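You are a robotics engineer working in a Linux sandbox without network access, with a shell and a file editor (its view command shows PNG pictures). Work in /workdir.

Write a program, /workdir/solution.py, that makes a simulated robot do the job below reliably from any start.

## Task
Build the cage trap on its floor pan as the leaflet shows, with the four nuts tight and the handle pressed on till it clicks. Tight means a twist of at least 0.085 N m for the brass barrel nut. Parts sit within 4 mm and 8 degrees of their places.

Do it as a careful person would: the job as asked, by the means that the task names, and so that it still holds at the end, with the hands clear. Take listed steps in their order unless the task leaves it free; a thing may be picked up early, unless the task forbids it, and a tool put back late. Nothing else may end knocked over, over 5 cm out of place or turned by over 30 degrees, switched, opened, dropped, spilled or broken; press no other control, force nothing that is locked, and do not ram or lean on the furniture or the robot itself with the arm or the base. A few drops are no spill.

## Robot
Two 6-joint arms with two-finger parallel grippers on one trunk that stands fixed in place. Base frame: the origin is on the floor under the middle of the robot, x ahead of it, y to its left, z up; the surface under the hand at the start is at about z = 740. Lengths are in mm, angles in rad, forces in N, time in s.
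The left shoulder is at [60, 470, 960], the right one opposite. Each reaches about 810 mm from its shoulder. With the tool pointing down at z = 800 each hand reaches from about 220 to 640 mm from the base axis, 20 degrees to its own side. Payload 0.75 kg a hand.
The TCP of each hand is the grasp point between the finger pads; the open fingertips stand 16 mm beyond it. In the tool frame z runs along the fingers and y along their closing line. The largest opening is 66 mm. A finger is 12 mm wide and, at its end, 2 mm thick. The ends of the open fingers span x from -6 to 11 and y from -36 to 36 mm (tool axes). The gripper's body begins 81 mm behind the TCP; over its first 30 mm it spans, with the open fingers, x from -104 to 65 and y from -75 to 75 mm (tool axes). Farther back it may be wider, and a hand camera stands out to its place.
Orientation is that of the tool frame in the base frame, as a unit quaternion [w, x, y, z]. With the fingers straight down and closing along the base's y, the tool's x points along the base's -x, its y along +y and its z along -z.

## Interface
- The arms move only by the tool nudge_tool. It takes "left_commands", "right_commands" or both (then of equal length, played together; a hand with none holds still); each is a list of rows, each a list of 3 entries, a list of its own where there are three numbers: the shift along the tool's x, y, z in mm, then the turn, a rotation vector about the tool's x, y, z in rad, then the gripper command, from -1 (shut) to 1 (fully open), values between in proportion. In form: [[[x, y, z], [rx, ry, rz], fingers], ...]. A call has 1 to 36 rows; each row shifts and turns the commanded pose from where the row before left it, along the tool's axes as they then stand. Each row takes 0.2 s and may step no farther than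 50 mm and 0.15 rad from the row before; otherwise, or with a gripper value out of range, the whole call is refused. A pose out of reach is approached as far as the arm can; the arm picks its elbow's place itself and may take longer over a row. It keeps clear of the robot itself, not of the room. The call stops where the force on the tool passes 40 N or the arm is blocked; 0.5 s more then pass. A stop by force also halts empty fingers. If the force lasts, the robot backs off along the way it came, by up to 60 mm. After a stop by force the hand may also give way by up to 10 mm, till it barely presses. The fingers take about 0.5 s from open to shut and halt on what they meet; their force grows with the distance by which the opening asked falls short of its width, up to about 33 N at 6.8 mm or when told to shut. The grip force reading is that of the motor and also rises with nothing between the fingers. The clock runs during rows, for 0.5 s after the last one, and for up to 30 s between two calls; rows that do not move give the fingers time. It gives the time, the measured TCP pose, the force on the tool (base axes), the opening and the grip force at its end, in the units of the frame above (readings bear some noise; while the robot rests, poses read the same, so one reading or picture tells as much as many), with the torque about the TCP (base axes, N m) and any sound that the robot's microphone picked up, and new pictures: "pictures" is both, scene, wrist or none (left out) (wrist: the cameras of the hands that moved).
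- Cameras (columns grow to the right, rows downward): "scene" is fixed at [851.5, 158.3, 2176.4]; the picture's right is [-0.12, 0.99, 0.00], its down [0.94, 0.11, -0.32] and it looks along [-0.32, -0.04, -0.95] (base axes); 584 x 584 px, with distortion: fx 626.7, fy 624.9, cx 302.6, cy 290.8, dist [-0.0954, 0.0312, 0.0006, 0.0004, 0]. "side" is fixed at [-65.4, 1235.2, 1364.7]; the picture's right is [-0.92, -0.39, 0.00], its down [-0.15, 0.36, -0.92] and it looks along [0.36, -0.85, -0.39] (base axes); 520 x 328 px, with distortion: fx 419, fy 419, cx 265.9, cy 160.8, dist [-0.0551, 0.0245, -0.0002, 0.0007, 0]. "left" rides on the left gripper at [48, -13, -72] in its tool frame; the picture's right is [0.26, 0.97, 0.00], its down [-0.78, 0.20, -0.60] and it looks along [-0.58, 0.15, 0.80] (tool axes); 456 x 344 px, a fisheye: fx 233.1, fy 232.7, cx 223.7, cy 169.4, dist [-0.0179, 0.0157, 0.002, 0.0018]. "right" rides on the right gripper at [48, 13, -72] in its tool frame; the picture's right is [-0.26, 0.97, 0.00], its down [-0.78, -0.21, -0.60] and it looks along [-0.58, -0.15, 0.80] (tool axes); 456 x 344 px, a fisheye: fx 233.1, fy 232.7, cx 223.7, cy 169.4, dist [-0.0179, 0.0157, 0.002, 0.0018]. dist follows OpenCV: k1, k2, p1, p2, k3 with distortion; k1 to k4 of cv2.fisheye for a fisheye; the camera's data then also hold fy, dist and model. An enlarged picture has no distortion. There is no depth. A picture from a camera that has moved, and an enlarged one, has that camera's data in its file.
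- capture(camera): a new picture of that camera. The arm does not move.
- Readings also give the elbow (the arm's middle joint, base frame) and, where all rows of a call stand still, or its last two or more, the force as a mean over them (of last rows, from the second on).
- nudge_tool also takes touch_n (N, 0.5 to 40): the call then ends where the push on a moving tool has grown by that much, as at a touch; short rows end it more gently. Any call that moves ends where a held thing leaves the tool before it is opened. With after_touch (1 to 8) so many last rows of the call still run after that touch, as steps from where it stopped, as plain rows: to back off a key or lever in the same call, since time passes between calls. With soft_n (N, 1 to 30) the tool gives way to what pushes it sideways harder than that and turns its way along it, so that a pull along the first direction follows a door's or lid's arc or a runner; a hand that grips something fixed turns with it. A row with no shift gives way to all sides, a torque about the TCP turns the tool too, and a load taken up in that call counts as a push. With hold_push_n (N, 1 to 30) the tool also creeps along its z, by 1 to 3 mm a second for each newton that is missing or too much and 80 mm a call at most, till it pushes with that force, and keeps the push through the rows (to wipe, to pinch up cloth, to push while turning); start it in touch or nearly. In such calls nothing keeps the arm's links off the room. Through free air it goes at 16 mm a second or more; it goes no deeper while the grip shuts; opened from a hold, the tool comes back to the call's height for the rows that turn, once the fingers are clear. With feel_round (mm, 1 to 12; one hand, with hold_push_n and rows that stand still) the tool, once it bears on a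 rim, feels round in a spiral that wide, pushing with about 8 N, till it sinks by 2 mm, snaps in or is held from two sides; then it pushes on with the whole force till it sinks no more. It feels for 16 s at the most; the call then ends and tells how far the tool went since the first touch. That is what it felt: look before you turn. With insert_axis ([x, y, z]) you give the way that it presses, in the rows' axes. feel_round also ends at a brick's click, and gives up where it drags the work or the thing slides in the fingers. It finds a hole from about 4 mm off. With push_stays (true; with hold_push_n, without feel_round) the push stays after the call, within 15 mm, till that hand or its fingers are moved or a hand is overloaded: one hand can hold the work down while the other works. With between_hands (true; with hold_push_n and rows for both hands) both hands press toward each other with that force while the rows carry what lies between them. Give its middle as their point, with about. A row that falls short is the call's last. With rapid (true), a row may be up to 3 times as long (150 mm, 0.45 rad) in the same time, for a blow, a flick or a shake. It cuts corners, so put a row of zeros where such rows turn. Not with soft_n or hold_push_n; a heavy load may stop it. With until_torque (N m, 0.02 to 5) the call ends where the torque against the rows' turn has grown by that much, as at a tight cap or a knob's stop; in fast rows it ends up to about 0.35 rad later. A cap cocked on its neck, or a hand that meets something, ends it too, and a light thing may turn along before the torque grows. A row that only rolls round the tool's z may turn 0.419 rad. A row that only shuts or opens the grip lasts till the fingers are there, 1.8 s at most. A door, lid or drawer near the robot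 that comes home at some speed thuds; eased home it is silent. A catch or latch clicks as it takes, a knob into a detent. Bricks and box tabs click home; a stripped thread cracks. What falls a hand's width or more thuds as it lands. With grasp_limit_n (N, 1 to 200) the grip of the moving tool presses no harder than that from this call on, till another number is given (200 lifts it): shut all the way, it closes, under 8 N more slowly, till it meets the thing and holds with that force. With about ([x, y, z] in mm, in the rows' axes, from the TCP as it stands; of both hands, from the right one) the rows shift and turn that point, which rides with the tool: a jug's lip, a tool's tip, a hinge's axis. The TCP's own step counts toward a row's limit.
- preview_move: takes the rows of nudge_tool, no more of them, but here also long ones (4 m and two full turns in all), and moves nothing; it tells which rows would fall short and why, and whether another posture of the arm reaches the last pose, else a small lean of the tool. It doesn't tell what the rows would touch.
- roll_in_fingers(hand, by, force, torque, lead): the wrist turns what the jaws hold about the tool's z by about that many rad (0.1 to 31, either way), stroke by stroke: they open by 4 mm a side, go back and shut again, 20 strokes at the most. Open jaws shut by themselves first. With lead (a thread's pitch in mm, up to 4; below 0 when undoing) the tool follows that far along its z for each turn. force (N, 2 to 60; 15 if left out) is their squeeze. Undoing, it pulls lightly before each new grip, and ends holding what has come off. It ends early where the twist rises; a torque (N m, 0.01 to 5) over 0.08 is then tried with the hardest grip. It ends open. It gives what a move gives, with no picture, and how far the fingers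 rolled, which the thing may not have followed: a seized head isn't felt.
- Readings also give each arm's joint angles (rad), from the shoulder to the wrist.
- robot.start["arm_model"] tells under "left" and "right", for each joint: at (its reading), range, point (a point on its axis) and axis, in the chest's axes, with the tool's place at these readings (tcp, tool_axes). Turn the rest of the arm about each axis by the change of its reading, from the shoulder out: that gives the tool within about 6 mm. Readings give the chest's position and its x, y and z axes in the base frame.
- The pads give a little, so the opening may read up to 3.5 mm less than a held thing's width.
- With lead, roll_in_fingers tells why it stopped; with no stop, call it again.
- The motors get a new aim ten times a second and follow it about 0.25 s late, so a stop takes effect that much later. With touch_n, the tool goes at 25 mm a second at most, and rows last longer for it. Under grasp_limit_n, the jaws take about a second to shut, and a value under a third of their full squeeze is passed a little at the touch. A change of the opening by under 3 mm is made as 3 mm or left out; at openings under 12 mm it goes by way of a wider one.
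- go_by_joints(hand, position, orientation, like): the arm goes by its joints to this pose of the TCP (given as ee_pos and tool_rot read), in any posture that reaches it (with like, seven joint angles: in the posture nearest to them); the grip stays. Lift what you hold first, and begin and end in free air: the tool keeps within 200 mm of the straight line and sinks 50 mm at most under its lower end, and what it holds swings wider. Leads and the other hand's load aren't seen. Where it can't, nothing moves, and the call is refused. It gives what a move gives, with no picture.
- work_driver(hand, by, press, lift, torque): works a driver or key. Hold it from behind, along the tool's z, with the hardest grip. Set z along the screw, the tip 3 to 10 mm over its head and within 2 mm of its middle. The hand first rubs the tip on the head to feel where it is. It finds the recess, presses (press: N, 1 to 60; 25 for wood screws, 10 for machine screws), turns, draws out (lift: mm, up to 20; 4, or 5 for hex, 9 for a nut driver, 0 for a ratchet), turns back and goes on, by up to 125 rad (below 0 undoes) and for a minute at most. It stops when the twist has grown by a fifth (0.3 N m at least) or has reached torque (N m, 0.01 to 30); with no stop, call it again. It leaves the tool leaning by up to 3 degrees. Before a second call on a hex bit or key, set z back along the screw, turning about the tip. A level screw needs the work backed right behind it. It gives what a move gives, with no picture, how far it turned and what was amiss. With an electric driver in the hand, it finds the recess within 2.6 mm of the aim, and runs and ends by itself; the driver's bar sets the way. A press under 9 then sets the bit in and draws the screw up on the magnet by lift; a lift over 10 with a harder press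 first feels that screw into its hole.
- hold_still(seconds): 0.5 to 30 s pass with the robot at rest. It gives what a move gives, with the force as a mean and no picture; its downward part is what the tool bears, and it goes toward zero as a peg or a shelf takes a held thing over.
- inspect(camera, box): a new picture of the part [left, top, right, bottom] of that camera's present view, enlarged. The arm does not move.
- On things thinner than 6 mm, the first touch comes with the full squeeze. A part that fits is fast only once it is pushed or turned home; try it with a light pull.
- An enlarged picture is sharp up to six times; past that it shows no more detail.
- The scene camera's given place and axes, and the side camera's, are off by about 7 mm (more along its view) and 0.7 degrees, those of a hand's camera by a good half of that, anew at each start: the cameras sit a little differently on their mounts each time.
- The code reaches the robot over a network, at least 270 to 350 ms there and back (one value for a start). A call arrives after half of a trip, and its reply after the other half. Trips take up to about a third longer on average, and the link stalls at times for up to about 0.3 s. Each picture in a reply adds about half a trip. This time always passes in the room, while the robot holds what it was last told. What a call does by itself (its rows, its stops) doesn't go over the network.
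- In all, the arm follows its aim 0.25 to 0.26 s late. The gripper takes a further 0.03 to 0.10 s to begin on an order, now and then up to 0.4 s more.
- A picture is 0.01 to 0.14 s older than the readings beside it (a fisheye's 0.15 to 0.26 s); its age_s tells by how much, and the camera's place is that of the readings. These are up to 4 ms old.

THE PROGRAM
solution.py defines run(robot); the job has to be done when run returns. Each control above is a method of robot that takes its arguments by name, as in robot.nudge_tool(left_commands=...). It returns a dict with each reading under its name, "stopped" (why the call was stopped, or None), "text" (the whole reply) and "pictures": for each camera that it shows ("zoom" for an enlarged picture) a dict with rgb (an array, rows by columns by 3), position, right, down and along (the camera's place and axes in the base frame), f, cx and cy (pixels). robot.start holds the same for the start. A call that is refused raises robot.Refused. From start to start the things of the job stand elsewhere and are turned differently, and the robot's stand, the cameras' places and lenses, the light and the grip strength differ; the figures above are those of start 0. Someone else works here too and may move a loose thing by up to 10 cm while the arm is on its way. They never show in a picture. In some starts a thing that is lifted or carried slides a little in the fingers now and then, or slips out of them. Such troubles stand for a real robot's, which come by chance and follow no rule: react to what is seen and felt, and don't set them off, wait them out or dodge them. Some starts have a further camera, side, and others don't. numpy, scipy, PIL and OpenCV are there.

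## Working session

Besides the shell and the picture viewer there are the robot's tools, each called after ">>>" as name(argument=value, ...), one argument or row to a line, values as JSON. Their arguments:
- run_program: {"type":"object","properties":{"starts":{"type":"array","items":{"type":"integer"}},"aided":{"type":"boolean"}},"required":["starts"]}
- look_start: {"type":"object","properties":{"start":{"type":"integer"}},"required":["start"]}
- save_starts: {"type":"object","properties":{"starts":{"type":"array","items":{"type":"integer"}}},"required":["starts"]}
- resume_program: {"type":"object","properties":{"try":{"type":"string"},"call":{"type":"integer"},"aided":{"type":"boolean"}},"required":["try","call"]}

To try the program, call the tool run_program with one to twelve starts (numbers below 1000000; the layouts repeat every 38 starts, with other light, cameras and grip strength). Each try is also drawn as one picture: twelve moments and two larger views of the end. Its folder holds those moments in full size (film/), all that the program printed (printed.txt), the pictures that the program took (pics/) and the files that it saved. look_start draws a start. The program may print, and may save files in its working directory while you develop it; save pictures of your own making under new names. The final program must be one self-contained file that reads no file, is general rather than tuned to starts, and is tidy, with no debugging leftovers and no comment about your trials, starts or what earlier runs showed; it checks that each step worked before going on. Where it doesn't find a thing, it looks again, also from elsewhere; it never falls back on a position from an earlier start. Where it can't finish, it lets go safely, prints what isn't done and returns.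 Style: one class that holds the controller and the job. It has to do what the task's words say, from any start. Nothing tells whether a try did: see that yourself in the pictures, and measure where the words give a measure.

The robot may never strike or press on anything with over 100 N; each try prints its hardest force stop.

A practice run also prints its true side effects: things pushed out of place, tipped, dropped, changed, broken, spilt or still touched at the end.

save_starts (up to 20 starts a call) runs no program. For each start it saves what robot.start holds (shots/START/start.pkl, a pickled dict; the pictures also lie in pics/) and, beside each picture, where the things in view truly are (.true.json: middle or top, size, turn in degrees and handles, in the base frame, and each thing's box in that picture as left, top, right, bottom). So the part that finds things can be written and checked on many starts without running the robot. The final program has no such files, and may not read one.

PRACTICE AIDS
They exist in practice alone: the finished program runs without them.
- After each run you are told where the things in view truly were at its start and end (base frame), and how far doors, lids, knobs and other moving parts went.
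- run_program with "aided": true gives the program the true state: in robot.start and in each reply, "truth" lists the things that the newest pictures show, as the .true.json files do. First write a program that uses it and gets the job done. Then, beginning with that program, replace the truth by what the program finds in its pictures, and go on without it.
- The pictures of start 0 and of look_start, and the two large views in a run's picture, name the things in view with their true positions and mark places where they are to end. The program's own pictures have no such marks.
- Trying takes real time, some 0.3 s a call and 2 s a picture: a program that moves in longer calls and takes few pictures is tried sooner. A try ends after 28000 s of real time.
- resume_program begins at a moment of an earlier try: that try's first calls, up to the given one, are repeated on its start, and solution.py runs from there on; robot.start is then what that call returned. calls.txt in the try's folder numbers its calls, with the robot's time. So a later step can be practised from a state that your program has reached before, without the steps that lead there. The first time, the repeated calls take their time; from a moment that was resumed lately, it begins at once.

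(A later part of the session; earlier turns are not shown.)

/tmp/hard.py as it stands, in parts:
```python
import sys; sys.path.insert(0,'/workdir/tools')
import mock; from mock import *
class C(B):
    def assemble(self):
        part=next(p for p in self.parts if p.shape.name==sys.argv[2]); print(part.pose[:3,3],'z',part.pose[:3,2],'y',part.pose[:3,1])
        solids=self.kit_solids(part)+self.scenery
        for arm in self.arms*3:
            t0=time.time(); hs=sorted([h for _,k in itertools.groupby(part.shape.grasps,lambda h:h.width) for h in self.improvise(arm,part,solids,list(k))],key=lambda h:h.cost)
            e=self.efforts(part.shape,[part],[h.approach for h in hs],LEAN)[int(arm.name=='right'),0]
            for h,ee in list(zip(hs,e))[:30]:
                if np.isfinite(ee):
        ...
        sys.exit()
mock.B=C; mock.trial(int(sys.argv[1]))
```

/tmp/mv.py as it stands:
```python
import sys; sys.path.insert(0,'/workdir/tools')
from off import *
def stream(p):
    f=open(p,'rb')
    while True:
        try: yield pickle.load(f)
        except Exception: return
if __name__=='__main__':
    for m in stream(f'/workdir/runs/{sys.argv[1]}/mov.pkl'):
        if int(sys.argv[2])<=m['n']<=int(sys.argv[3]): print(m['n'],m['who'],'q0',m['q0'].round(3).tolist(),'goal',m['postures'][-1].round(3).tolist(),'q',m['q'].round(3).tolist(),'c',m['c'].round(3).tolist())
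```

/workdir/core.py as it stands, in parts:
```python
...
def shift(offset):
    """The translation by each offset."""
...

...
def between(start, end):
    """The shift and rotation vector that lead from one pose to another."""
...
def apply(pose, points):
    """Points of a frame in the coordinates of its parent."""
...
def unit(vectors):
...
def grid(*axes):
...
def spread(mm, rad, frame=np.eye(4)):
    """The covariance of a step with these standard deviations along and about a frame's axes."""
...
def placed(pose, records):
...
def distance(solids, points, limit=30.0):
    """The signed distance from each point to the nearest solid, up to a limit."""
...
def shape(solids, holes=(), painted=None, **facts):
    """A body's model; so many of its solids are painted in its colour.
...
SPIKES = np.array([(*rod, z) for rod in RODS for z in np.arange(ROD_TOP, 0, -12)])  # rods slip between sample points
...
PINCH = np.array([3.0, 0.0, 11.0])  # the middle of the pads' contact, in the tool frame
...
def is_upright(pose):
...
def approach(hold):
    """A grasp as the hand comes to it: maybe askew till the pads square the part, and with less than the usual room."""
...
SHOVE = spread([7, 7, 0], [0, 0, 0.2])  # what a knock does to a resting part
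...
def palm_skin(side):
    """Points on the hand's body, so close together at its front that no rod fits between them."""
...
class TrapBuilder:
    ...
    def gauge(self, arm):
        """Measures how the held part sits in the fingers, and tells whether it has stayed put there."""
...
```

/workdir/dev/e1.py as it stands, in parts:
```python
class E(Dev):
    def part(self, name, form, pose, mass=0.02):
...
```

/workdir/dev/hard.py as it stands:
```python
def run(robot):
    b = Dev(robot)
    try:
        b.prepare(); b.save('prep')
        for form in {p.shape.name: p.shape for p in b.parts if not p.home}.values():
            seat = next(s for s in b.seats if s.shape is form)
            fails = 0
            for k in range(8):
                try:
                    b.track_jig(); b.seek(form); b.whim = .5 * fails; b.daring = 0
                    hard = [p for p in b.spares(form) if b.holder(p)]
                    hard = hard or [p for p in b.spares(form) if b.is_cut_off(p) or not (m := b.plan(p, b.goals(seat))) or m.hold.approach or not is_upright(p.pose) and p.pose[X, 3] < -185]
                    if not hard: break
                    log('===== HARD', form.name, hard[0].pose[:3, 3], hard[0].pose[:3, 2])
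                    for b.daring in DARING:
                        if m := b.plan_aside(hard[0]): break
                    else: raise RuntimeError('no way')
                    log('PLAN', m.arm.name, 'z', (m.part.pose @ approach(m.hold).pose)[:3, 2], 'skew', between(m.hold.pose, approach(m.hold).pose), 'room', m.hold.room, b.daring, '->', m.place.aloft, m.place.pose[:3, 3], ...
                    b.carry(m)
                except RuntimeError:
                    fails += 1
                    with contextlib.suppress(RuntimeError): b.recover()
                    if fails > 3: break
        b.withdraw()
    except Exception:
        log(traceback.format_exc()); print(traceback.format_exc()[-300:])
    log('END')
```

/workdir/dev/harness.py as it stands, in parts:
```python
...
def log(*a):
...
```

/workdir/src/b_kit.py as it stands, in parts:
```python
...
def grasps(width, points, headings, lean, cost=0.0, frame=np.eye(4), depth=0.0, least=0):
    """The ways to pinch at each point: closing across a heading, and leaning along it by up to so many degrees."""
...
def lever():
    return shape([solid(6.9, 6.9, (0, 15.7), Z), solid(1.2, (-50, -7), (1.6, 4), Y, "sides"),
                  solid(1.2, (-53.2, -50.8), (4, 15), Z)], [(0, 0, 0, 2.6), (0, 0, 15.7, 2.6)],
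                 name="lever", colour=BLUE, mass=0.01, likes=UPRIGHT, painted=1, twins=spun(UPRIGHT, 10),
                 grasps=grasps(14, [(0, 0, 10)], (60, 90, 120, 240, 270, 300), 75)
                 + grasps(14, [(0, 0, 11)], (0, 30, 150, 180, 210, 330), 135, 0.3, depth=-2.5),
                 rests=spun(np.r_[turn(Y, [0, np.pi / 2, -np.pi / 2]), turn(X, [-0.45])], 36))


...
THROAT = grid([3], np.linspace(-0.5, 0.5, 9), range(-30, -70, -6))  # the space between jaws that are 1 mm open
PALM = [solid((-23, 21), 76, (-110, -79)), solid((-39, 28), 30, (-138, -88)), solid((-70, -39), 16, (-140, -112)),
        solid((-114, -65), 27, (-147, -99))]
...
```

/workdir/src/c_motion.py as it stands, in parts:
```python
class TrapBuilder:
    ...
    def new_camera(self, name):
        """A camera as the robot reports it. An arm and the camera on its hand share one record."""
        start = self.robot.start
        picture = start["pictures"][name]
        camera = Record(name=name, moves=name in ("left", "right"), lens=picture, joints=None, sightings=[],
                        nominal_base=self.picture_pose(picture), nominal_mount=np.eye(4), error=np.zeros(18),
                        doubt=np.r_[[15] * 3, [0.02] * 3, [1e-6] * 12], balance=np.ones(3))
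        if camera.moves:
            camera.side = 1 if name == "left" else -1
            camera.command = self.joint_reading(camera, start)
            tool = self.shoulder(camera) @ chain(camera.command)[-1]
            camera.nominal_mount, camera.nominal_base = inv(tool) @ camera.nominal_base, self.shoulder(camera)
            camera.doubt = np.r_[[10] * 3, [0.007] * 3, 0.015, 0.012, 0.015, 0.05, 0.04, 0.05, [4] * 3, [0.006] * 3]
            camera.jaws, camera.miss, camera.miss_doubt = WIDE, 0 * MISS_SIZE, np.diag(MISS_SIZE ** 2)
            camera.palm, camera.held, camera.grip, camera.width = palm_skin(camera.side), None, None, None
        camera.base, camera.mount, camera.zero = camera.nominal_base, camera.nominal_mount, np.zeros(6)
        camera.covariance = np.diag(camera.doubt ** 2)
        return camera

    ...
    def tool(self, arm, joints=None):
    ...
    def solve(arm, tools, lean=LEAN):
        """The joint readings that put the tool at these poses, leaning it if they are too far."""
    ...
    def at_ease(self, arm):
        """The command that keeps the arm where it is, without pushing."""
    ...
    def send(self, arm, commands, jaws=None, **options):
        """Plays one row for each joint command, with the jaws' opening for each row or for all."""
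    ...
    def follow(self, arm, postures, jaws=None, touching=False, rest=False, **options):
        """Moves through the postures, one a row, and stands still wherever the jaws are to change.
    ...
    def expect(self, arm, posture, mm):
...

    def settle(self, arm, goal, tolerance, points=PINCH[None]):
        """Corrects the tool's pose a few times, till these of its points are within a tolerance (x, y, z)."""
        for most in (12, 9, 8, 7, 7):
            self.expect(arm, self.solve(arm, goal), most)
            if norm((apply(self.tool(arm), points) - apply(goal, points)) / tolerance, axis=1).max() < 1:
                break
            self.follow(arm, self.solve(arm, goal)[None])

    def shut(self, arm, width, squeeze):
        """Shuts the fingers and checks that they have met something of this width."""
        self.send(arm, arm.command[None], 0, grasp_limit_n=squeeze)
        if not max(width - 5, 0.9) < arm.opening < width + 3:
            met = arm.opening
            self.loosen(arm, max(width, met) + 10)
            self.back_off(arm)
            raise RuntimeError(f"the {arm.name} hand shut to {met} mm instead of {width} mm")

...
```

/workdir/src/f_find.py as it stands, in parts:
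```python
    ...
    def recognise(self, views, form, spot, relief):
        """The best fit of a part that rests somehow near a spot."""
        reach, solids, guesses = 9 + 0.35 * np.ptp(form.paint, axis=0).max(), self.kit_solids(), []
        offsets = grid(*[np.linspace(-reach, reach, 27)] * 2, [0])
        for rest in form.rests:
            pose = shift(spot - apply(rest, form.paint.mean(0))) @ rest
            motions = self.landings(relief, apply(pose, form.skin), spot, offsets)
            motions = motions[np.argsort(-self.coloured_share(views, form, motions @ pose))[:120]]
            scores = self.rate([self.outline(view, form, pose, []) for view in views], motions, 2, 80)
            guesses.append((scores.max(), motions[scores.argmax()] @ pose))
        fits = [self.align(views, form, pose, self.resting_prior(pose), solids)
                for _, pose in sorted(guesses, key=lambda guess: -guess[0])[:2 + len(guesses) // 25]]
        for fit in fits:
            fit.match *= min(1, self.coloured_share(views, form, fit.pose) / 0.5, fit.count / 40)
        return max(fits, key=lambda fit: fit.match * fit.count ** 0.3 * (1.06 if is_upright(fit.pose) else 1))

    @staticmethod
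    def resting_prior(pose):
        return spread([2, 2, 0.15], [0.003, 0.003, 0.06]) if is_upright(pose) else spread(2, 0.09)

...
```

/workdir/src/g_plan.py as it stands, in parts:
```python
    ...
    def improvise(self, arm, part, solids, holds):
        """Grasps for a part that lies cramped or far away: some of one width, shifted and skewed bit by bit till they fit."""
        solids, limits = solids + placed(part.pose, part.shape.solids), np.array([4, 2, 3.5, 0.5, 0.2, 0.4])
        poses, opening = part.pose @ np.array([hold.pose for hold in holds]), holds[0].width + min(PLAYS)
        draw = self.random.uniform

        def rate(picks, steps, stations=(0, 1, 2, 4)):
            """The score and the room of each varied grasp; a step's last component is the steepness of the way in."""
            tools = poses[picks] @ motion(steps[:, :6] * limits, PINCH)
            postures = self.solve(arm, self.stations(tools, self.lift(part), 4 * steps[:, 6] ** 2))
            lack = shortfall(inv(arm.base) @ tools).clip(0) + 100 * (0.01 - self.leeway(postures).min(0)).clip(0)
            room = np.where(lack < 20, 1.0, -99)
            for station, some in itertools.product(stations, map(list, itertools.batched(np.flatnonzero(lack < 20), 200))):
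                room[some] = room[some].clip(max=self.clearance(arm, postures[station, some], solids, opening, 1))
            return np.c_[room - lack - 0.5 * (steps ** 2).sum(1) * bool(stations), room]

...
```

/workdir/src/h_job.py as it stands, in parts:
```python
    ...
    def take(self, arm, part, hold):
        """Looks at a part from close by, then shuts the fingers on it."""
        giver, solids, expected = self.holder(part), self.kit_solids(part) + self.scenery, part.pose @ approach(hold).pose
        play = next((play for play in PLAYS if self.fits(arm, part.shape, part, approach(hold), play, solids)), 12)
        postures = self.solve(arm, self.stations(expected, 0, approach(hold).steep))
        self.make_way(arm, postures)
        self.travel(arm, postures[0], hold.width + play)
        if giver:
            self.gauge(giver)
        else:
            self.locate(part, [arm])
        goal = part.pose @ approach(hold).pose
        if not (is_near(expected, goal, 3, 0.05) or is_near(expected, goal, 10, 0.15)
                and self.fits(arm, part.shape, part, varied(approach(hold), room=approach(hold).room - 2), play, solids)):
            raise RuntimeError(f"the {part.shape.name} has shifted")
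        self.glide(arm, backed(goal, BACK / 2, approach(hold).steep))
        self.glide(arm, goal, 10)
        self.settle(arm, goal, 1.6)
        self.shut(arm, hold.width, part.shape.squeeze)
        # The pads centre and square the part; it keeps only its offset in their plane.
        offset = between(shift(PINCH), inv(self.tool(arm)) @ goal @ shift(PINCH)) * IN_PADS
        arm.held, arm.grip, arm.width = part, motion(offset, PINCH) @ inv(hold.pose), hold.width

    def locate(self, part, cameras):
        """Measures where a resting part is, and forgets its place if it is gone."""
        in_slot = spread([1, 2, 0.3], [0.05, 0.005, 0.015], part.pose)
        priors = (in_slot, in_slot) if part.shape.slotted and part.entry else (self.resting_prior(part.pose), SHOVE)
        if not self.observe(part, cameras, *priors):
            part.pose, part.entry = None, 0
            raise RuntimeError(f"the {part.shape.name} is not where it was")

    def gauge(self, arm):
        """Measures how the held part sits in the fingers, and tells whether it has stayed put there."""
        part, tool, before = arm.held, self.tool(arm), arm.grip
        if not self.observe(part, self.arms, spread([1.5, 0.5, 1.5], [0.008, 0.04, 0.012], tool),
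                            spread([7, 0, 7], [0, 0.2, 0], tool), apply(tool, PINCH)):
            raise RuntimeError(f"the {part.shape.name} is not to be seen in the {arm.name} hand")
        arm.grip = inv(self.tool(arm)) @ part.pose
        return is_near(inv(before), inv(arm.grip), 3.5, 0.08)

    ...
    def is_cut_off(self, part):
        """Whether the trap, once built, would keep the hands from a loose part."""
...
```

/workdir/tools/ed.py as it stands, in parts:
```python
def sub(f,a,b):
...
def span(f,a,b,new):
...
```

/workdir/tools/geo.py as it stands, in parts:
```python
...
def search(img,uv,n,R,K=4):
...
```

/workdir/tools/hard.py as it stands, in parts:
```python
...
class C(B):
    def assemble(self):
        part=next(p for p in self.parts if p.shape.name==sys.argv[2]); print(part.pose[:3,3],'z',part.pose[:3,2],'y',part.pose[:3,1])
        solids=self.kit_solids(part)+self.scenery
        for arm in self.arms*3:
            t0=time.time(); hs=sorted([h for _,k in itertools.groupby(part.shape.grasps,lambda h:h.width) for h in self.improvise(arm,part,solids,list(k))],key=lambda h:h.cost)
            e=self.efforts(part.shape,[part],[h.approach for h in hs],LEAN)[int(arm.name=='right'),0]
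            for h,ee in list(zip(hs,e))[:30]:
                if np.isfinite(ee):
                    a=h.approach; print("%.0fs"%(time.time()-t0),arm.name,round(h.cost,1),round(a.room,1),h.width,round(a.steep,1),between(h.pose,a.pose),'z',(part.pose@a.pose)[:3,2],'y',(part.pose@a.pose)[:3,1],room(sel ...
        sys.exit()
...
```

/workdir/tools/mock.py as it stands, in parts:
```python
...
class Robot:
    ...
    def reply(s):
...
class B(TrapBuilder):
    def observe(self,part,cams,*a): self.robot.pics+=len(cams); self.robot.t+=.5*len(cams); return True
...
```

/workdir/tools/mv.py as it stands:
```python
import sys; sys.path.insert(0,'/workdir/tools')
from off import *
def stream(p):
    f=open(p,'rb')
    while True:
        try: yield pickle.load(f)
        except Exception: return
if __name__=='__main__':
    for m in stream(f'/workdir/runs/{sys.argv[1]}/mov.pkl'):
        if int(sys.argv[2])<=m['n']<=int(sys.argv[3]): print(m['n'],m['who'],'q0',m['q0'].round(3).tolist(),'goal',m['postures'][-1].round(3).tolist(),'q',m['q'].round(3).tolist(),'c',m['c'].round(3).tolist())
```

```bash
cd /workdir; python3 - <<'E'
import re,glob,numpy as np
out=[]
for f in sorted(glob.glob('runs/019*/log.txt')+glob.glob('runs/02*/log.txt')):
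    L=open(f).read().split('\n')
    for i,l in enumerate(L):
        if 'settle<' in l or (i+1<len(L) and 'settle<' in L[i+1] and 'miss' in l):
            m=re.search(r'miss \[(.*?)\] F \[(.*?)\]',l); d=np.array(m[1].split(),float)[:3]; F=np.array(m[2].split(),float)
            out.append((F@d/(np.linalg.norm(d)+1e-9),np.linalg.norm(F),f[5:16],l[:60],d,F))
print(len(out),np.percentile([o[0] for o in out],[50,90,95,99]))
for o in sorted(out,key=lambda o:-o[0])[:22]: print(round(o[0],1),*o[2:])
E
```

```text
349 [ 0.60115771  4.7337936   6.75664767 17.01575168]
23.9 021_start48 [247 t476 w1038]     r settle<take 1 at [-231.1  -28.6   -9. [-0.5  0.1  2. ] [-7.6 -8.6 23.2]
23.0 021_start48 [248 t476 w1039]     r settle<take 1 at [-231.2  -28.7   -9. [-0.5  0.   2. ] [ -9.3 -13.5  21.4]
22.9 021_start48 [249 t478 w1040]     r settle<take 1 at [-231.2  -28.5   -9. [-0.5  0.1  1.9] [ -9.9 -14.3  21.9]
18.6 021_start48 [246 t474 w1037]     r settle<take 1 at [-231.2  -28.8   -9. [-0.5 -0.1  2. ] [ -7.8 -10.4  16.7]
15.3 020_start7/ [408 t717 w1658]     r settle<take 1 at [ -48.6 -338.4   13. [1.3 0.4 2.2] [ 1.4 -0.6 17.3]
13.0 020_start7/ [407 t716 w1653]     r settle<take 1 at [ -48.4 -338.4   13. [1.5 0.4 2.2] [-0.2  1.1 15.8]
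12.3 021_start48 [245 t473 w1036]     r settle<take 1 at [-231.3  -28.9   -9. [-0.6 -0.2  2.1] [-6.1 -7.6 10.4]
12.0 020_start7/ [406 t715 w1648]     r settle<take 1 at [ -48.4 -338.2   13. [1.5 0.5 2.2] [-0.4  0.8 14.9]
11.3 020_start7/ [405 t714 w1643]     r settle<take 1 at [ -48.9 -337.9   13. [1.  0.9 2.6] [-4.3 -1.6 14.9]
11.0 020_start7/ [404 t712 w1638]     r settle<take 1 at [ -49.3 -337.8   13. [0.6 0.9 2.9] [-1.1  0.5 11.8]
10.4 019_start7/ [130 t229 w349]     r settle<take 1 at [ -42.8 -189.2   20.7 [ 2.7 -1.3  1.7] [12.6  3.6  3.8]
9.8 020_start7/ [424 t737 w1740]     r settle<take 1 at [ -51.4 -342.2   12. [ 1.6 -1.5  1.3] [ 1.8 -2.7 13.8]
9.7 019_start7/ [131 t231 w353]     r settle<take 1 at [ -42.8 -189.    20.6 [ 2.7 -1.1  1.6] [9.8 1.5 4.7]
9.5 021_start48 [244 t472 w1035]     r glide<take 4 at [-231.3  -29.1   -9.3 [-0.6 -0.4  2. ] [-5.6 -6.6  7.1]
8.9 020_start7/ [423 t736 w1732]     r settle<take 1 at [ -51.4 -342.1   12. [ 1.7 -1.4  1.1] [ 1.3 -2.2 15.1]
7.9 020_start7/ [422 t735 w1726]     r settle<take 1 at [ -51.4 -342.1   12. [ 1.6 -1.4  1.1] [ 1.3 -1.6 13.2]
7.6 020_start7/ [420 t733 w1713]     r settle<take 1 at [ -51.7 -341.9   12. [ 1.3 -1.1  1.5] [-2.7 -2.9 11.7]
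6.9 019_start1/ [763 t1607 w3107]     r settle<wring<tighten 1 at [ -53.8 -1 [-0.4 -0.5 -0.4] [-6.  -5.  -0.7]
6.6 020_start7/ [419 t732 w1707]     r glide<take 4 at [ -52.1 -339.5   13.8 [0.9 1.3 2.9] [-0.7  0.3  7.6]
6.6 020_start13 [189 t330 w591]     l settle<offer<put 1 at [-26.6  51.1  66 [-0.1 -0.8 -0.2] [ 4.5 -7.1 -1.1]
6.3 020_start7/ [470 t814 w1872]     l settle<take 1 at [-118.3  -73.3    7. [-0.3 -2.1  1.4] [-0.7 -1.3  9.4]
6.3 019_start7/ [127 t226 w341]     r glide<take 4 at [ -40.8 -190.1   18.2] [ 4.7 -2.2 -0.8] [9.8 4.4 4.2]
```

```bash
cd /workdir; python3 - <<'E'
import sys; sys.path.insert(0,'tools')
from ed import *
span('src/c_motion.py','''    def settle(self''','''    def shut(self''','''    def settle(self, arm, goal, tolerance, points=PINCH[None]):
        """Corrects the tool's pose till these of its points are within a tolerance (x, y, z), or it meets something."""
        for most in (12, 9, 8, 7, 7):
            self.expect(arm, self.solve(arm, goal), most)
            misses = apply(self.tool(arm), points) - apply(goal, points)
            if self.reply[arm.name + "_ft_force"] @ unit(misses.mean(0)) > 9:
                self.send(arm, self.at_ease(arm)[None])
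                return
            if norm(misses / tolerance, axis=1).max() < 1:
                return
            self.follow(arm, self.solve(arm, goal)[None])

''')
sub('src/c_motion.py','arm.opening < width + 3:','arm.opening < width + 4:')
sub('src/c_motion.py','''            camera.palm, camera.held, camera.grip, camera.width = palm_skin(camera.side), None, None, None
''','''            camera.palm = palm_skin(camera.side)
            camera.held = camera.grip = camera.width = camera.skew = None
''')
sub('src/h_job.py','''inv(hold.pose), hold.width

''','''inv(hold.pose), hold.width
        arm.skew = between(shift(PINCH), inv(hold.pose) @ approach(hold).pose @ shift(PINCH))

''')
span('src/h_job.py','''        in_slot = spread(''','''            part.pose, part.entry = None, 0''','''        in_slot = spread([1, 2, 0.3], [0.05, 0.005, 0.015], part.pose)
        priors = (in_slot, in_slot) if part.shape.slotted and part.entry else (self.resting_prior(part.pose, 0.3), SHOVE)
        if not self.observe(part, cameras, *priors, apply(part.pose, part.shape.paint.mean(0))):
''')
span('src/h_job.py','''        if not self.observe(part, self.arms, spread([1.5, 0.5, 1.5]''','''            raise RuntimeError(f"the {part.shape.name} is not to be seen in the''','''        skew = np.kron(np.eye(2), tool[:3, :3]) @ arm.skew
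        if not self.observe(part, self.arms, spread([1.5, 0.5, 1.5], [0.008, 0.04, 0.012], tool),
                            spread([7, 0, 7], [0, 0.2, 0], tool) + 0.4 * np.outer(skew, skew), apply(tool, PINCH)):
''')
sub('src/f_find.py','''    def resting_prior(pose):
        return spread([2, 2, 0.15], [0.003, 0.003, 0.06]) if is_upright(pose) else spread(2, 0.09)''','''    def resting_prior(pose, depth):
        """How far off a resting part may be: one that does not stand upright also by a depth, and in its tilt."""
        return spread([2, 2, 0.15], [0.003, 0.003, 0.06]) if is_upright(pose) else spread([2, 2, depth], 0.09)''')
sub('src/f_find.py','self.resting_prior(pose), solids)','self.resting_prior(pose, 1.2), solids)')
sub('dev/hard.py','b.is_cut_off(p) or',"form.name != 'bait cup' and b.is_cut_off(p) or")
E
python3 tools/build.py;  PYTHONPATH=tools:$PYTHONPATH OMP_NUM_THREADS=1 python3 tools/t_find.py 1 4 10 16 19 > /tmp/a.txt & cd tools; OMP_NUM_THREADS=1 python3 mock.py 14 16; wait; cat /tmp/a.txt
```

```text
Trying again, since the left arm has no free way.
14 (50, -50) OK sim 1026 calls 436 pics 147 cpu 38 plan 23 route 9  |trea L3 |cup R |guar L |post Ldown~0.46/-4.9[lever] ERR[the left arm has no free way] Ldown[lever] Rdown L,  R,  R,  R |pane L8,  L |pane L |roof R |nut Rdown L (l2.0/23),  R (r2.0/23),  R (l5.2/0),  R (r5.2/0) |hand Rair L3.0 |leve R |shut Lair R
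16 (50, -50) OK sim 1046 calls 441 pics 152 cpu 46 plan 37 route 4  |trea L3 |cup R |guar L |post Rair~0.48/-6.0[handle] Ldown[handle] Ldown~0.23/0.0[lever] Rdown L,  R,  R,  R |pane L16,  L |pane L |roof R |nut Rdown L (l2.1/30),  R (r2.1/30),  R (l5.2/0),  R (r5.2/0) |hand L3.0 |leve R |shut Lair R
1 21.6 missing [] err cup 0.5 lever 1.0 nut 0.4 nut 0.4 nut 0.5 | vs old 0.4 0.5 0.4 0.3 2.3 0.6 0.2 7
4 19.9 missing [] err cup 0.4 lever 1.1 nut 0.2 nut 0.4 nut 0.3 | vs old 0.5 0.4 0.5 0.1 2.4 0.2 0.5 14
10 19.5 missing [] err cup 0.4 lever 0.6 nut 0.2 nut 0.2 nut 1.4 | vs old 1.2 1.4 1.5 1.2 0.3 3.0 0.1 21
16 18.3 missing [] err cup 0.5 lever 0.7 nut 0.4 nut 0.3 nut 0.3 | vs old 0.2 0.1 0.2 0.1 0.6 2.8 0.2 28
19 19.8 missing [] err cup 0.5 lever 0.5 nut 0.8 nut 0.2 nut 0.3 | vs old 0.9 0.2 0.3 0.2 2.4 0.5 0.0 35
```

```bash
cd /workdir; python3 tools/build.py dev hard
```

```text
(no output)
```

>>> run_program(
  starts=[14,16,52,54],
  aided=true,
)

```text
start 14: the program ran to its end; ended at 344 s after 192 calls; force stops 0; side effects: none; picture: runs/022_start14/film.png
truly, at the start (base frame, mm): yellow treadle middle [375.0, 132.0, 778.0], turned -90.0 degrees; orange bait cup middle [357.0, -171.0, 771.0], turned 93.0 degrees; grooved corner post middle [438.0, -193.0, 810.0], turned -90.0 degrees; grooved corner post middle [438.0, -255.0, 810.0], turned -90.0 degrees; grooved corner post middle [438.0, -317.0, 810.0], turned -90.0 degrees; grooved corner post middle [438.0, -379.0, 810.0], turned -90.0 degrees; long green side panel middle [605.0, 310.0, 808.0], turned -90.0 degrees; long green side panel middle [540.0, 310.0, 808.0], turned -90.0 degrees; green end panel middle [415.0, 395.0, 808.0], turned 0.0 degrees; low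 grey bait guard middle [415.0, 325.0, 789.0], turned 0.0 degrees; red drop shutter middle [415.0, 252.0, 825.0], turned 0.0 degrees; trap roof middle [565.0, -290.0, 786.0], turned -90.0 degrees; blue trigger lever middle [627.0, 106.0, 766.0], turned 131.0 degrees; brass barrel nut middle [553.0, -142.0, 766.0], turned -62.0 degrees; brass barrel nut middle [396.0, -325.0, 766.0], turned 105.0 degrees; brass barrel nut middle [354.0, -395.0, 766.0], turned -168.0 degrees
truly, at the end (base frame, mm): yellow treadle middle [375.0, 132.0, 778.0], turned -90.0 degrees; orange bait cup middle [357.0, -171.0, 771.0], turned 93.0 degrees; grooved corner post middle [438.0, -193.0, 810.0], turned -90.0 degrees; grooved corner post middle [438.0, -255.0, 810.0], turned -90.0 degrees; grooved corner post middle [438.0, -317.0, 810.0], turned -90.0 degrees; grooved corner post middle [438.0, -379.0, 810.0], turned -90.0 degrees; long green side panel middle [605.0, 310.0, 808.0], turned -90.0 degrees; long green side panel middle [540.0, 310.0, 808.0], turned -90.0 degrees; green end panel middle [415.0, 395.0, 808.0], turned 0.0 degrees; low grey bait guard middle [415.0, 325.0, 789.0], turned 0.0 degrees; red drop shutter middle [415.0, 252.0, 825.0], turned 0.0 degrees; trap roof middle [565.0, -290.0, 786.0], turned -90.0 degrees; blue trigger lever middle [645.0, 119.0, 752.0], turned 112.0 degrees; brass barrel nut middle [553.0, -142.0, 766.0], turned -62.0 degrees; brass barrel nut middle [396.0, -325.0, 766.0], turned 105.0 degrees; brass barrel nut middle [354.0, -395.0, 766.0], turned -168.0 degrees

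start 16: the program ran to its end; ended at 282 s after 158 calls; force stops 0; side effects: none; picture: runs/022_start16/film.png
truly, at the start (base frame, mm): yellow treadle middle [375.0, 133.0, 778.0], turned -90.0 degrees; orange bait cup middle [334.0, -90.0, 771.0], turned 96.0 degrees; grooved corner post middle [438.0, -193.0, 810.0], turned -90.0 degrees; grooved corner post middle [438.0, -255.0, 810.0], turned -90.0 degrees; grooved corner post middle [438.0, -317.0, 810.0], turned -90.0 degrees; grooved corner post middle [438.0, -379.0, 810.0], turned -90.0 degrees; long green side panel middle [605.0, 310.0, 808.0], turned -90.0 degrees; long green side panel middle [540.0, 310.0, 808.0], turned -90.0 degrees; green end panel middle [415.0, 395.0, 808.0], turned 0.0 degrees; low grey bait guard middle [415.0, 325.0, 789.0], turned 0.0 degrees; red drop shutter middle [415.0, 252.0, 825.0], turned 0.0 degrees; trap roof middle [565.0, -290.0, 786.0], turned -90.0 degrees; blue trigger lever middle [640.0, 175.0, 766.0], turned 11.0 degrees; brass barrel nut middle [474.0, -181.0, 766.0], turned -105.0 degrees; brass barrel nut middle [377.0, -347.0, 766.0], turned -13.0 degrees; brass barrel nut middle [480.0, -257.0, 766.0], turned -150.0 degrees
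truly, at the end (base frame, mm): yellow treadle middle [375.0, 133.0, 778.0], turned -90.0 degrees; orange bait cup middle [334.0, -90.0, 771.0], turned 96.0 degrees; grooved corner post middle [438.0, -193.0, 810.0], turned -90.0 degrees; grooved corner post middle [438.0, -255.0, 810.0], turned -90.0 degrees; grooved corner post middle [438.0, -317.0, 810.0], turned -90.0 degrees; grooved corner post middle [438.0, -379.0, 810.0], turned -90.0 degrees; long green side panel middle [605.0, 310.0, 808.0], turned -90.0 degrees; long green side panel middle [540.0, 310.0, 808.0], turned -90.0 degrees; green end panel middle [415.0, 395.0, 808.0], turned 0.0 degrees; low grey bait guard middle [415.0, 325.0, 789.0], turned 0.0 degrees; red drop shutter middle [415.0, 252.0, 825.0], turned 0.0 degrees; trap roof middle [565.0, -290.0, 786.0], turned -90.0 degrees; blue trigger lever middle [400.0, -13.0, 766.0], turned -71.0 degrees; brass barrel nut middle [474.0, -181.0, 766.0], turned -105.0 degrees; brass barrel nut middle [377.0, -347.0, 766.0], turned -13.0 degrees; brass barrel nut middle [480.0, -257.0, 766.0], turned -150.0 degrees

start 52: the program ran to its end; ended at 335 s after 181 calls; force stops 0; side effects: none; picture: runs/022_start52/film.png
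truly, at the start (base frame, mm): yellow treadle middle [375.0, 132.0, 778.0], turned -90.0 degrees; orange bait cup middle [357.0, -171.0, 771.0], turned 93.0 degrees; grooved corner post middle [438.0, -193.0, 810.0], turned -90.0 degrees; grooved corner post middle [438.0, -255.0, 810.0], turned -90.0 degrees; grooved corner post middle [438.0, -317.0, 810.0], turned -90.0 degrees; grooved corner post middle [438.0, -379.0, 810.0], turned -90.0 degrees; long green side panel middle [605.0, 310.0, 808.0], turned -90.0 degrees; long green side panel middle [540.0, 310.0, 808.0], turned -90.0 degrees; green end panel middle [415.0, 395.0, 808.0], turned 0.0 degrees; low grey bait guard middle [415.0, 325.0, 789.0], turned 0.0 degrees; red drop shutter middle [415.0, 252.0, 825.0], turned 0.0 degrees; trap roof middle [565.0, -290.0, 786.0], turned -90.0 degrees; blue trigger lever middle [627.0, 106.0, 766.0], turned 131.0 degrees; brass barrel nut middle [553.0, -142.0, 766.0], turned -62.0 degrees; brass barrel nut middle [396.0, -325.0, 766.0], turned 105.0 degrees; brass barrel nut middle [354.0, -395.0, 766.0], turned -168.0 degrees
truly, at the end (base frame, mm): yellow treadle middle [375.0, 132.0, 778.0], turned -90.0 degrees; orange bait cup middle [357.0, -171.0, 771.0], turned 93.0 degrees; grooved corner post middle [438.0, -193.0, 810.0], turned -90.0 degrees; grooved corner post middle [438.0, -255.0, 810.0], turned -90.0 degrees; grooved corner post middle [438.0, -317.0, 810.0], turned -90.0 degrees; grooved corner post middle [438.0, -379.0, 810.0], turned -90.0 degrees; long green side panel middle [605.0, 310.0, 808.0], turned -90.0 degrees; long green side panel middle [540.0, 310.0, 808.0], turned -90.0 degrees; green end panel middle [415.0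, 395.0, 808.0], turned 0.0 degrees; low grey bait guard middle [415.0, 325.0, 789.0], turned 0.0 degrees; red drop shutter middle [415.0, 252.0, 825.0], turned 0.0 degrees; trap roof middle [565.0, -290.0, 786.0], turned -90.0 degrees; blue trigger lever middle [655.0, 99.0, 756.0], turned 146.0 degrees; brass barrel nut middle [553.0, -142.0, 766.0], turned -62.0 degrees; brass barrel nut middle [396.0, -325.0, 766.0], turned 105.0 degrees; brass barrel nut middle [354.0, -395.0, 766.0], turned -168.0 degrees

start 54: the program ran to its end; ended at 364 s after 186 calls; force stops 0; side effects: none; picture: runs/022_start54/film.png
truly, at the start (base frame, mm): yellow treadle middle [375.0, 132.0, 778.0], turned -90.0 degrees; orange bait cup middle [334.0, -90.0, 771.0], turned 96.0 degrees; grooved corner post middle [438.0, -193.0, 810.0], turned -90.0 degrees; grooved corner post middle [438.0, -255.0, 810.0], turned -90.0 degrees; grooved corner post middle [438.0, -317.0, 810.0], turned -90.0 degrees; grooved corner post middle [438.0, -379.0, 810.0], turned -90.0 degrees; long green side panel middle [605.0, 310.0, 808.0], turned -90.0 degrees; long green side panel middle [540.0, 310.0, 808.0], turned -90.0 degrees; green end panel middle [415.0, 395.0, 808.0], turned 0.0 degrees; low grey bait guard middle [415.0, 325.0, 789.0], turned 0.0 degrees; red drop shutter middle [415.0, 252.0, 825.0], turned 0.0 degrees; trap roof middle [565.0, -290.0, 786.0], turned -90.0 degrees; blue trigger lever middle [640.0, 174.0, 766.0], turned 11.0 degrees; brass barrel nut middle [474.0, -181.0, 766.0], turned -105.0 degrees; brass barrel nut middle [377.0, -347.0, 766.0], turned -13.0 degrees; brass barrel nut middle [480.0, -257.0, 766.0], turned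 -150.0 degrees
truly, at the end (base frame, mm): yellow treadle middle [375.0, 132.0, 778.0], turned -90.0 degrees; orange bait cup middle [334.0, -90.0, 771.0], turned 96.0 degrees; grooved corner post middle [438.0, -193.0, 810.0], turned -90.0 degrees; grooved corner post middle [438.0, -255.0, 810.0], turned -90.0 degrees; grooved corner post middle [438.0, -317.0, 810.0], turned -90.0 degrees; grooved corner post middle [438.0, -379.0, 810.0], turned -90.0 degrees; long green side panel middle [605.0, 310.0, 808.0], turned -90.0 degrees; long green side panel middle [540.0, 310.0, 808.0], turned -90.0 degrees; green end panel middle [415.0, 395.0, 808.0], turned 0.0 degrees; low grey bait guard middle [415.0, 325.0, 789.0], turned 0.0 degrees; red drop shutter middle [415.0, 252.0, 825.0], turned 0.0 degrees; trap roof middle [565.0, -290.0, 786.0], turned -90.0 degrees; blue trigger lever middle [407.0, -49.0, 766.0], turned -46.0 degrees; brass barrel nut middle [474.0, -181.0, 766.0], turned -105.0 degrees; brass barrel nut middle [377.0, -347.0, 766.0], turned -13.0 degrees; brass barrel nut middle [480.0, -257.0, 766.0], turned -150.0 degrees
```

```bash
cd /workdir; for s in 14 52 16 54; do echo == $s; grep "RECOVER R\|=====\|SOUND\|PLAN\|Error\|shut " runs/022_start$s/log.txt | sed 's/  */ /g; s/\[ /[/g; s/ \]/]/g; s/ w[0-9]*\]/]/' | cut -c1-150; done
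```

```text
== 14
[95 t157] ===== HARD handle [-214.2 -107.43 -9.34] [-0.99 -0.14 0.01]
[95 t157] PLAN right z [0.01 -0.14 -0.99] skew [0. 0. 0. 0. 0. 0.] room 0 0 -> True [-154.98 29.6 216.62] [0. 0. 1.]
[100 t183] shut right (15, 200) 14.9 33.1 F [0.7 2.3 5.] [-0.29 0. -0.02]
[108 t199] shut left (18, 200) 17.1 33.1 F [-1. -1.2 2.] [-0.06 0.03 0.01]
[111 t202] ===== HARD handle [-154.92 31.79 214.06] [0.01 -0.01 1.]
[111 t202] PLAN left z [0.38 0. -0.93] skew [0. 0. 0. 0. 0. 0.] room -1 0 -> False [-147.16 -49.05 0.] [0. 0. 1.]
[124 t226] ===== HARD lever [122.25 79.31 0.03] [-0. -0. 1.]
[124 t226] PLAN left z [0.27 -0.49 -0.83] skew [1.13 -2.41 -0.8 0.42 0.24 -0.14] room -4.87 0 -> False [-91.42 57.73 0.] [0. 0. 1.]
[127 t242] RECOVER RuntimeError: the lever has shifted
[131 t248] ===== HARD lever [121.83 78.9 0.06] [-0. 0. 1.]
[131 t248] PLAN left z [0.27 -0.47 -0.84] skew [2. -3.51 -0.97 0.4 0.23 -0.01] room -3.74 0 -> False [-152.77 41.01 0.] [0. 0. 1.]
[143 t270] l glide<back_off<shut<shut 5 at [112.3 105. 59.3] miss [0.9 -0.5 -0.5 -2.8 -2.4 -1.2] F [6.8 -3. -1.2] [0.03 0.01 0.] o 23.9
[143 t270] shut left (14, 200) 23.9 0.1 F [6.8 -3. -1.2] [0.03 0.01 0.]
[143 t270] RECOVER RuntimeError: the left hand shut to 0.0 mm instead of 14 mm
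[147 t274] ===== HARD lever [122.28 78.86 0.08] [-0. 0. 1.]
[147 t274] PLAN left z [0.3 -0.48 -0.83] skew [1.9 -3.72 -1.11 0.45 0.26 -0.09] room -6.0 0 -> False [-151.88 208.92 0.] [0. 0. 1.]
[152 t283] RECOVER RuntimeError: the lever is not where it was
[170 t304] ===== HARD lever [140.93 91.21 -10.57] [-0.94 -0.33 -0.03]
[170 t304] RECOVER RuntimeError: no way
== 52
[83 t132] ===== HARD handle [-212.79 -110.5 -7.44] [-0.99 -0.14 0.07]
[83 t132] PLAN right z [-0.06 -0.03 -1.] skew [0. 0. 0. 0. 0. 0.] room 0 0 -> True [-206.84 -51.77 238.68] [0.18 0.41 0.89]
[85 t154] RECOVER RuntimeError: the handle has shifted
[88 t157] ===== HARD handle [-213.53 -109.3 -6.36] [-0.98 -0.13 -0.13]
[88 t157] PLAN right z [0.16 -0.24 -0.96] skew [0. 0. 0. 0. 0. 0.] room 0 0 -> True [-187.13 -72.26 231.67] [0.75 0.53 0.39]
[90 t162] RECOVER RuntimeError: the handle has shifted
[93 t165] ===== HARD handle [-214.18 -109.34 -10.31] [-0.99 -0.14 0.04]
[93 t165] PLAN right z [-0.02 -0.13 -0.99] skew [0. 0. 0. 0. 0. 0.] room 0 0 -> True [-105.53 6.51 246.98] [0.32 0.38 0.87]
[98 t179] shut right (15, 200) 14.9 33.5 F [1.3 1. 6.3] [-0.15 -0.08 0.01]
[106 t197] shut left (18, 200) 16.7 32.7 F [-1.8 1.5 3.] [-0.01 -0.02 -0.01]
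[109 t200] ===== HARD handle [-104.43 7.16 250.08] [0.33 0.37 0.87]
[109 t200] PLAN left z [-0.31 -0.78 -0.55] skew [0. 0. 0. 0. 0. 0.] room -1 0 -> False [-163.94 -26.54 0.] [0. 0. 1.]
[122 t220] ===== HARD lever [121.68 79.13 0.16] [-0. -0. 1.]
[122 t220] PLAN left z [0.26 -0.48 -0.84] skew [2.42 -4.3 -0.96 0.41 0.24 -0.03] room -3.74 0 -> False [-115.11 -71.44 0.] [0. 0. 1.]
[130 t246] l glide<back_off<shut<shut 5 at [110.6 103.7 59.9] miss [0.9 0.2 0.3 -2.8 -1.7 5.7] F [7.1 -3.4 -1.9] [0.04 0.03 -0.02] o 23.9
[130 t246] shut left (14, 200) 23.9 0.1 F [7.1 -3.4 -1.9] [0.04 0.03 -0.02]
[130 t246] RECOVER RuntimeError: the left hand shut to 0.0 mm instead of 14 mm
[134 t250] ===== HARD lever [121.76 79.01 0.18] [-0. 0. 1.]
[134 t250] PLAN left z [0.23 -0.56 -0.8] skew [2.59 -5.51 -1.57 0.48 0.27 -0.18] room -3.3 0 -> False [-119.35 27.16 0.] [0. 0. 1.]
[139 t263] RECOVER RuntimeError: the lever is not where it was
[156 t283] ===== HARD lever [150.8 77.22 -15.53] [0.25 -0.14 0.96]
[156 t283] RECOVER RuntimeError: no way
[159 t301] ===== HARD lever [150.8 77.22 -15.53] [0.25 -0.14 0.96]
[159 t301] RECOVER RuntimeError: no way
== 16
[79 t123] ===== HARD handle [127.54 -111.87 -8.69] [1. -0.03 0.01]
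[79 t123] PLAN right z [0.49 0.23 -0.84] skew [1.29 0.31 -6.35 0.11 -0.49 -0.] room -3.85 0 -> True [-193.79 34.94 241.45] [0.04 0.27 0.96]
[89 t161] shut right (15, 200) 17.7 33.3 F [-2.7 -2.2 8.5] [0.05 0.07 0.01]
[98 t180] shut left (18, 200) 17.3 33.3 F [-1.2 2.9 0.] [-0.15 0.05 -0.02]
[101 t183] ===== HARD handle [-193.77 36.08 238.42] [0.04 0.27 0.96]
[101 t183] PLAN left z [0.21 -0.34 -0.91] skew [0. 0. 0. 0. 0. 0.] room -1 0 -> False [-170.21 2.66 0.] [0. 0. 1.]
[114 t203] ===== HARD lever [98.06 160.09 0.22] [0. -0. 1.]
[114 t203] PLAN left z [0.27 -0.06 -0.96] skew [0.07 3.28 -0.39 -0.26 -0. -0.05] room 0.0 0 -> False [-136.16 3.99 0.] [0. 0. 1.]
[120 t224] shut left (14, 200) 12.9 32.9 F [-2.4 0.6 1.9] [0.09 0.1 0.01]
[126 t232] ===== HARD lever [-135.88 2.42 16.33] [0.02 0.08 1.]
[126 t232] PLAN left z [0.1 -0.07 -0.99] skew [0. 0. 0. 0. 0. 0.] room -1 0 -> False [-128.63 0.21 0.] [0. 0. 1.]
== 54
[79 t132] ===== HARD handle [127.56 -112.17 -8.24] [1. -0.03 0.]
[79 t132] PLAN right z [0.49 0.23 -0.84] skew [1.29 0.31 -5.99 0.11 -0.49 -0.] room -3.85 0 -> True [-189.99 -135.97 243.87] [0.26 0.69 0.68]
[89 t174] r glide<back_off<shut<shut 5 at [120.2 -150.6 44.4] miss [-2.9 -1.1 -0.9 -3.1 11.4 -1.1] F [5.5 3.2 -2.7] [0. 0.09 -0.02] o 25.0
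[89 t174] shut right (15, 200) 25.0 0.1 F [5.5 3.2 -2.7] [0. 0.09 -0.02]
[89 t174] RECOVER RuntimeError: the right hand shut to 0.0 mm instead of 15 mm
[92 t176] ===== HARD handle [127.29 -111.63 -9.52] [1. -0.04 0.06]
[92 t176] PLAN right z [0.51 0.18 -0.84] skew [1.13 0.24 -5.11 0.1 -0.45 -0.] room -3.85 0 -> True [-167.37 -70.72 211.22] [0.16 0.58 0.8]
[94 t189] RECOVER RuntimeError: the handle has shifted
[97 t192] ===== HARD handle [143.51 -109.18 -8.77] [1. -0.02 0.01]
[97 t192] PLAN right z [0.49 0.4 -0.78] skew [0.9 -4.2 0.27 -0.13 -0. 0.42] room -4.8 0 -> True [-201.99 -82.3 278.36] [-0.48 0.39 0.79]
[107 t218] shut right (17, 200) 15.8 32.9 F [2.7 1.6 -0.4] [0.01 0.03 -0.04]
[113 t235] RECOVER RuntimeError: the handle has shifted
[116 t239] ===== HARD handle [-206.9 -78.05 275.5] [-0.43 0.32 0.84]
[116 t239] PLAN right z [-0.45 0.89 -0.02] skew [0. 0. 0. 0. 0. 0.] room -1 0 -> True [-89.13 87.83 287.49] [-0.64 0.5 0.58]
[124 t253] shut left (18, 200) 17.0 33.2 F [-2. 1.4 -0.1] [0.03 0.11 0.]
[127 t256] ===== HARD handle [-87.54 88.62 288.97] [-0.64 0.51 0.58]
[127 t256] PLAN left z [0.39 -0.37 -0.85] skew [0. 0. 0. 0. 0. 0.] room -1 0 -> False [-162.19 -6.92 0.] [0. 0. 1.]
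[140 t277] ===== HARD lever [98.22 160.02 0.09] [0. 0. 1.]
[140 t277] PLAN left z [0.18 -0.06 -0.98] skew [0.05 1.72 -0.14 -0.17 -0. -0.06] room 0.0 0 -> False [-170.94 36.13 0.] [0. 0. 1.]
[146 t297] shut left (14, 200) 13.0 33.2 F [-5.8 3.4 2.1] [-0.04 -0.08 0.]
[152 t310] ===== HARD lever [-169.38 39.83 14.07] [-0.08 -0.06 1.]
[152 t310] PLAN left z [-0.06 0.07 -1.] skew [0. 0. 0. 0. 0. 0.] room -1 0 -> False [-129.72 -42.27 0.] [0. 0. 1.]
```

```bash
cd /workdir; python3 - <<'E'
import sys; sys.path.insert(0,'tools')
from ed import *
sub('src/b_kit.py','''135, 0.3, depth=-2.5),
''','''135, 0.3, depth=-2.5)
                 + grasps(3, [(0, -52, 10)], range(0, 360, 20), 60, 4) + grasps(3, [(0, -52, 11)], (0, 180), 135, 4, least=67),
''')
sub('src/g_plan.py','''            room = np.where(lack < 20, 1.0, -99)
''','''            bite = -distance(own, apply(tools, BITE * [1, opening, 1]).reshape(-1, 3)).reshape(len(tools), -1).min(1)
            lack += 4 * (holds[0].width / 6 - bite).clip(0)
            room = np.where(lack < 20, 1.0, -99)
''')
sub('src/g_plan.py','''        solids, limits = solids + placed(part.pose, part.shape.solids), np.array''','''        own, limits = placed(part.pose, part.shape.solids), np.array''')
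sub('src/g_plan.py','postures[station, some], solids, opening','postures[station, some], solids + own, opening')
sub('src/b_kit.py','''PALM = [''','''BITE = grid([3], np.linspace(-0.5, 0.5, 21), [13])  # and the line between their tips, which has to meet a part
PALM = [''')
sub('tools/hard.py','; break','; n+=1\n                    if n>2: break')
sub('tools/hard.py','t0=time.time();','n=0; t0=time.time();')
sub('tools/hard.py','arms*3','arms')
E
python3 tools/build.py; cd tools; (OMP_NUM_THREADS=1 python3 hard.py 14 lever > /tmp/a.txt & OMP_NUM_THREADS=1 python3 hard.py 16 handle; wait; cat /tmp/a.txt); cd ..; W=200 tools/lg.sh 022_start52 122 139 m
```

```text
[ 127.56 -112.03   -8.79] z [ 1.   -0.03  0.  ] y [ 0.03  1.   -0.  ]
9s right 14.6 -3.9 15 0.7 [ 1.31  0.24 -6.33  0.09 -0.49 -0.  ] z [ 0.49  0.19 -0.85] y [ 0.87 -0.11  0.48] (-3.1, (-3.4, 2, array([-13.38, -27.12, -14.  ]), array([ 112.12, -158.82,   -0.91])), 0.06)
9s right 15.6 -3.9 15 0.4 [ 1.31  0.19 -6.75  0.08 -0.49  0.  ] z [ 0.49  0.18 -0.85] y [ 0.87 -0.1   0.48] (-3.1, (-3.2, 2, array([-13.38, -27.12, -14.  ]), array([ 111.74, -158.41,   -0.78])), 0.05)
9s right 16.0 -6.0 15 0.0 [ 1.05  0.53 -4.57  0.2  -0.42 -0.  ] z [ 0.46  0.37 -0.8 ] y [-0.89  0.22 -0.41] (-6.8, (-6.4, 2, array([ 15.26,  27.12, -14.  ]), array([ 113.65, -153.08,   -3.99])), 0.08)
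[122.17  79.49   0.07] z [ 0. -0.  1.] y [ 0.72 -0.69 -0.  ]
6s left 4.7 -0.0 3 0.0 [-1.01  0.56 -0.09 -0.06 -0.11  0.03] z [ 0.01 -0.42 -0.91] y [ 0.94  0.3  -0.13] (0.8, (1.1, 2, array([-23. , -47.5, -79. ]), array([ 46.86, 118.1 , 108.69])), 0.04)
6s left 8.1 -0.0 3 1.2 [-1.91  0.66 -0.13 -0.02 -0.13 -0.31] z [ 0.01 -0.43 -0.9 ] y [ 0.94  0.31 -0.13] (0.8, (0.9, 2, array([  28. ,   15. , -100.5]), array([ 88.41, 190.12,  99.32])), 0.05)
6s left 9.6 0.0 3 0.5 [-3.25  0.88 -0.1  -0.02 -0.11 -0.34] z [ 0.02 -0.43 -0.9 ] y [ 0.95  0.28 -0.11] (1.0, (1.5, 2, array([-27.84, -35.  , -56.  ]), array([ 60.68, 108.56,  89.74])), 0.05)
[122 t220] ===== HARD lever [121.68 79.13 0.16] [-0 -0 1]
[122 t220] PLAN left z [0.26 -0.48 -0.84] skew [2.42 -4.3 -0.96 0.41 0.24 -0.03] room -3.74 0 -> False [-115.11 -71.44 0] [0 0 1]
[123 t231] r traverse<travel<park<make_way 9 at [-161.2 -533.1 249.3] miss [-1 -0.1 0.3 0.3 0.6 -2.1] F [0.4 0.2 -1.8] [0.02 -0.12 -0.01] o 65.7
[124 t236] l traverse<travel<take 19 at [108 106.3 53.9] miss [-0.4 0.5 -1.7 0.6 -0.5 -0.4] F [-4.5 2.7 1.1] [0.07 0.04 -0.02] o 20.8
[125 t236] observe locate lever True match 0.53 0.69 0.59 0.46 221 step [0.1 -0.1 -0 -1.7 -0.9 0.6] at [106.9 96.8 8] true [107 96 8]
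[126 t239] l glide<take 3 at [114.5 93.9 34.8] miss [-0.6 0.3 0.2 1.4 5.1 1.7] F [-6.3 3.2 0.2] [-0.05 -0.03 0.04] o 20.8
[127 t241] l glide<take 4 at [122.4 81.7 14.6] miss [0.7 0.1 0.8 -0.7 -2.7 -3.5] F [-6.8 3.1 1.7] [-0.05 -0.04 0.01] o 20.8
[130 t246] l glide<back_off<shut<shut 5 at [110.6 103.7 59.9] miss [0.9 0.2 0.3 -2.8 -1.7 5.7] F [7.1 -3.4 -1.9] [0.04 0.03 -0.02] o 23.9
[130 t246] shut left (14, 200) 23.9 0.1 F [7.1 -3.4 -1.9] [0.04 0.03 -0.02]
[130 t246] RECOVER RuntimeError: the left hand shut to 0.0 mm instead of 14 mm
[132 t249] l glide<back_off<recover<recover 5 at [96.7 128.1 100.2] miss [0.6 -0.7 -0.6 1.5 -3.3 -1.7] F [6.4 -2.8 -0.8] [0.01 -0.05 0.03] o 23.9
[134 t250] ===== HARD lever [121.76 79.01 0.18] [-0 0 1]
[134 t250] PLAN left z [0.23 -0.56 -0.8] skew [2.59 -5.51 -1.57 0.48 0.27 -0.18] room -3.3 0 -> False [-119.35 27.16 0] [0 0 1]
[135 t263] l traverse<travel<take 26 at [116 101.2 63.1] miss [1.6 1.4 0.6 -3.5 -2.1 -1.8] F [1.2 0.3 0.9] [-0.02 0.06 -0.04] o 34.1
[139 t263] observe observe lever False match 0.13 0.14 0.14 0.12 377 step [0 0 0 0 0 0] at [106.9 96.8 8] true [135 89 -2]
[139 t263] observe locate lever False match 0.13 0.14 0.14 0.12 377 step [0 0 0 0 0 0] at [106.9 96.8 8] true [135 89 -2]
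[139 t263] RECOVER RuntimeError: the lever is not where it was
```

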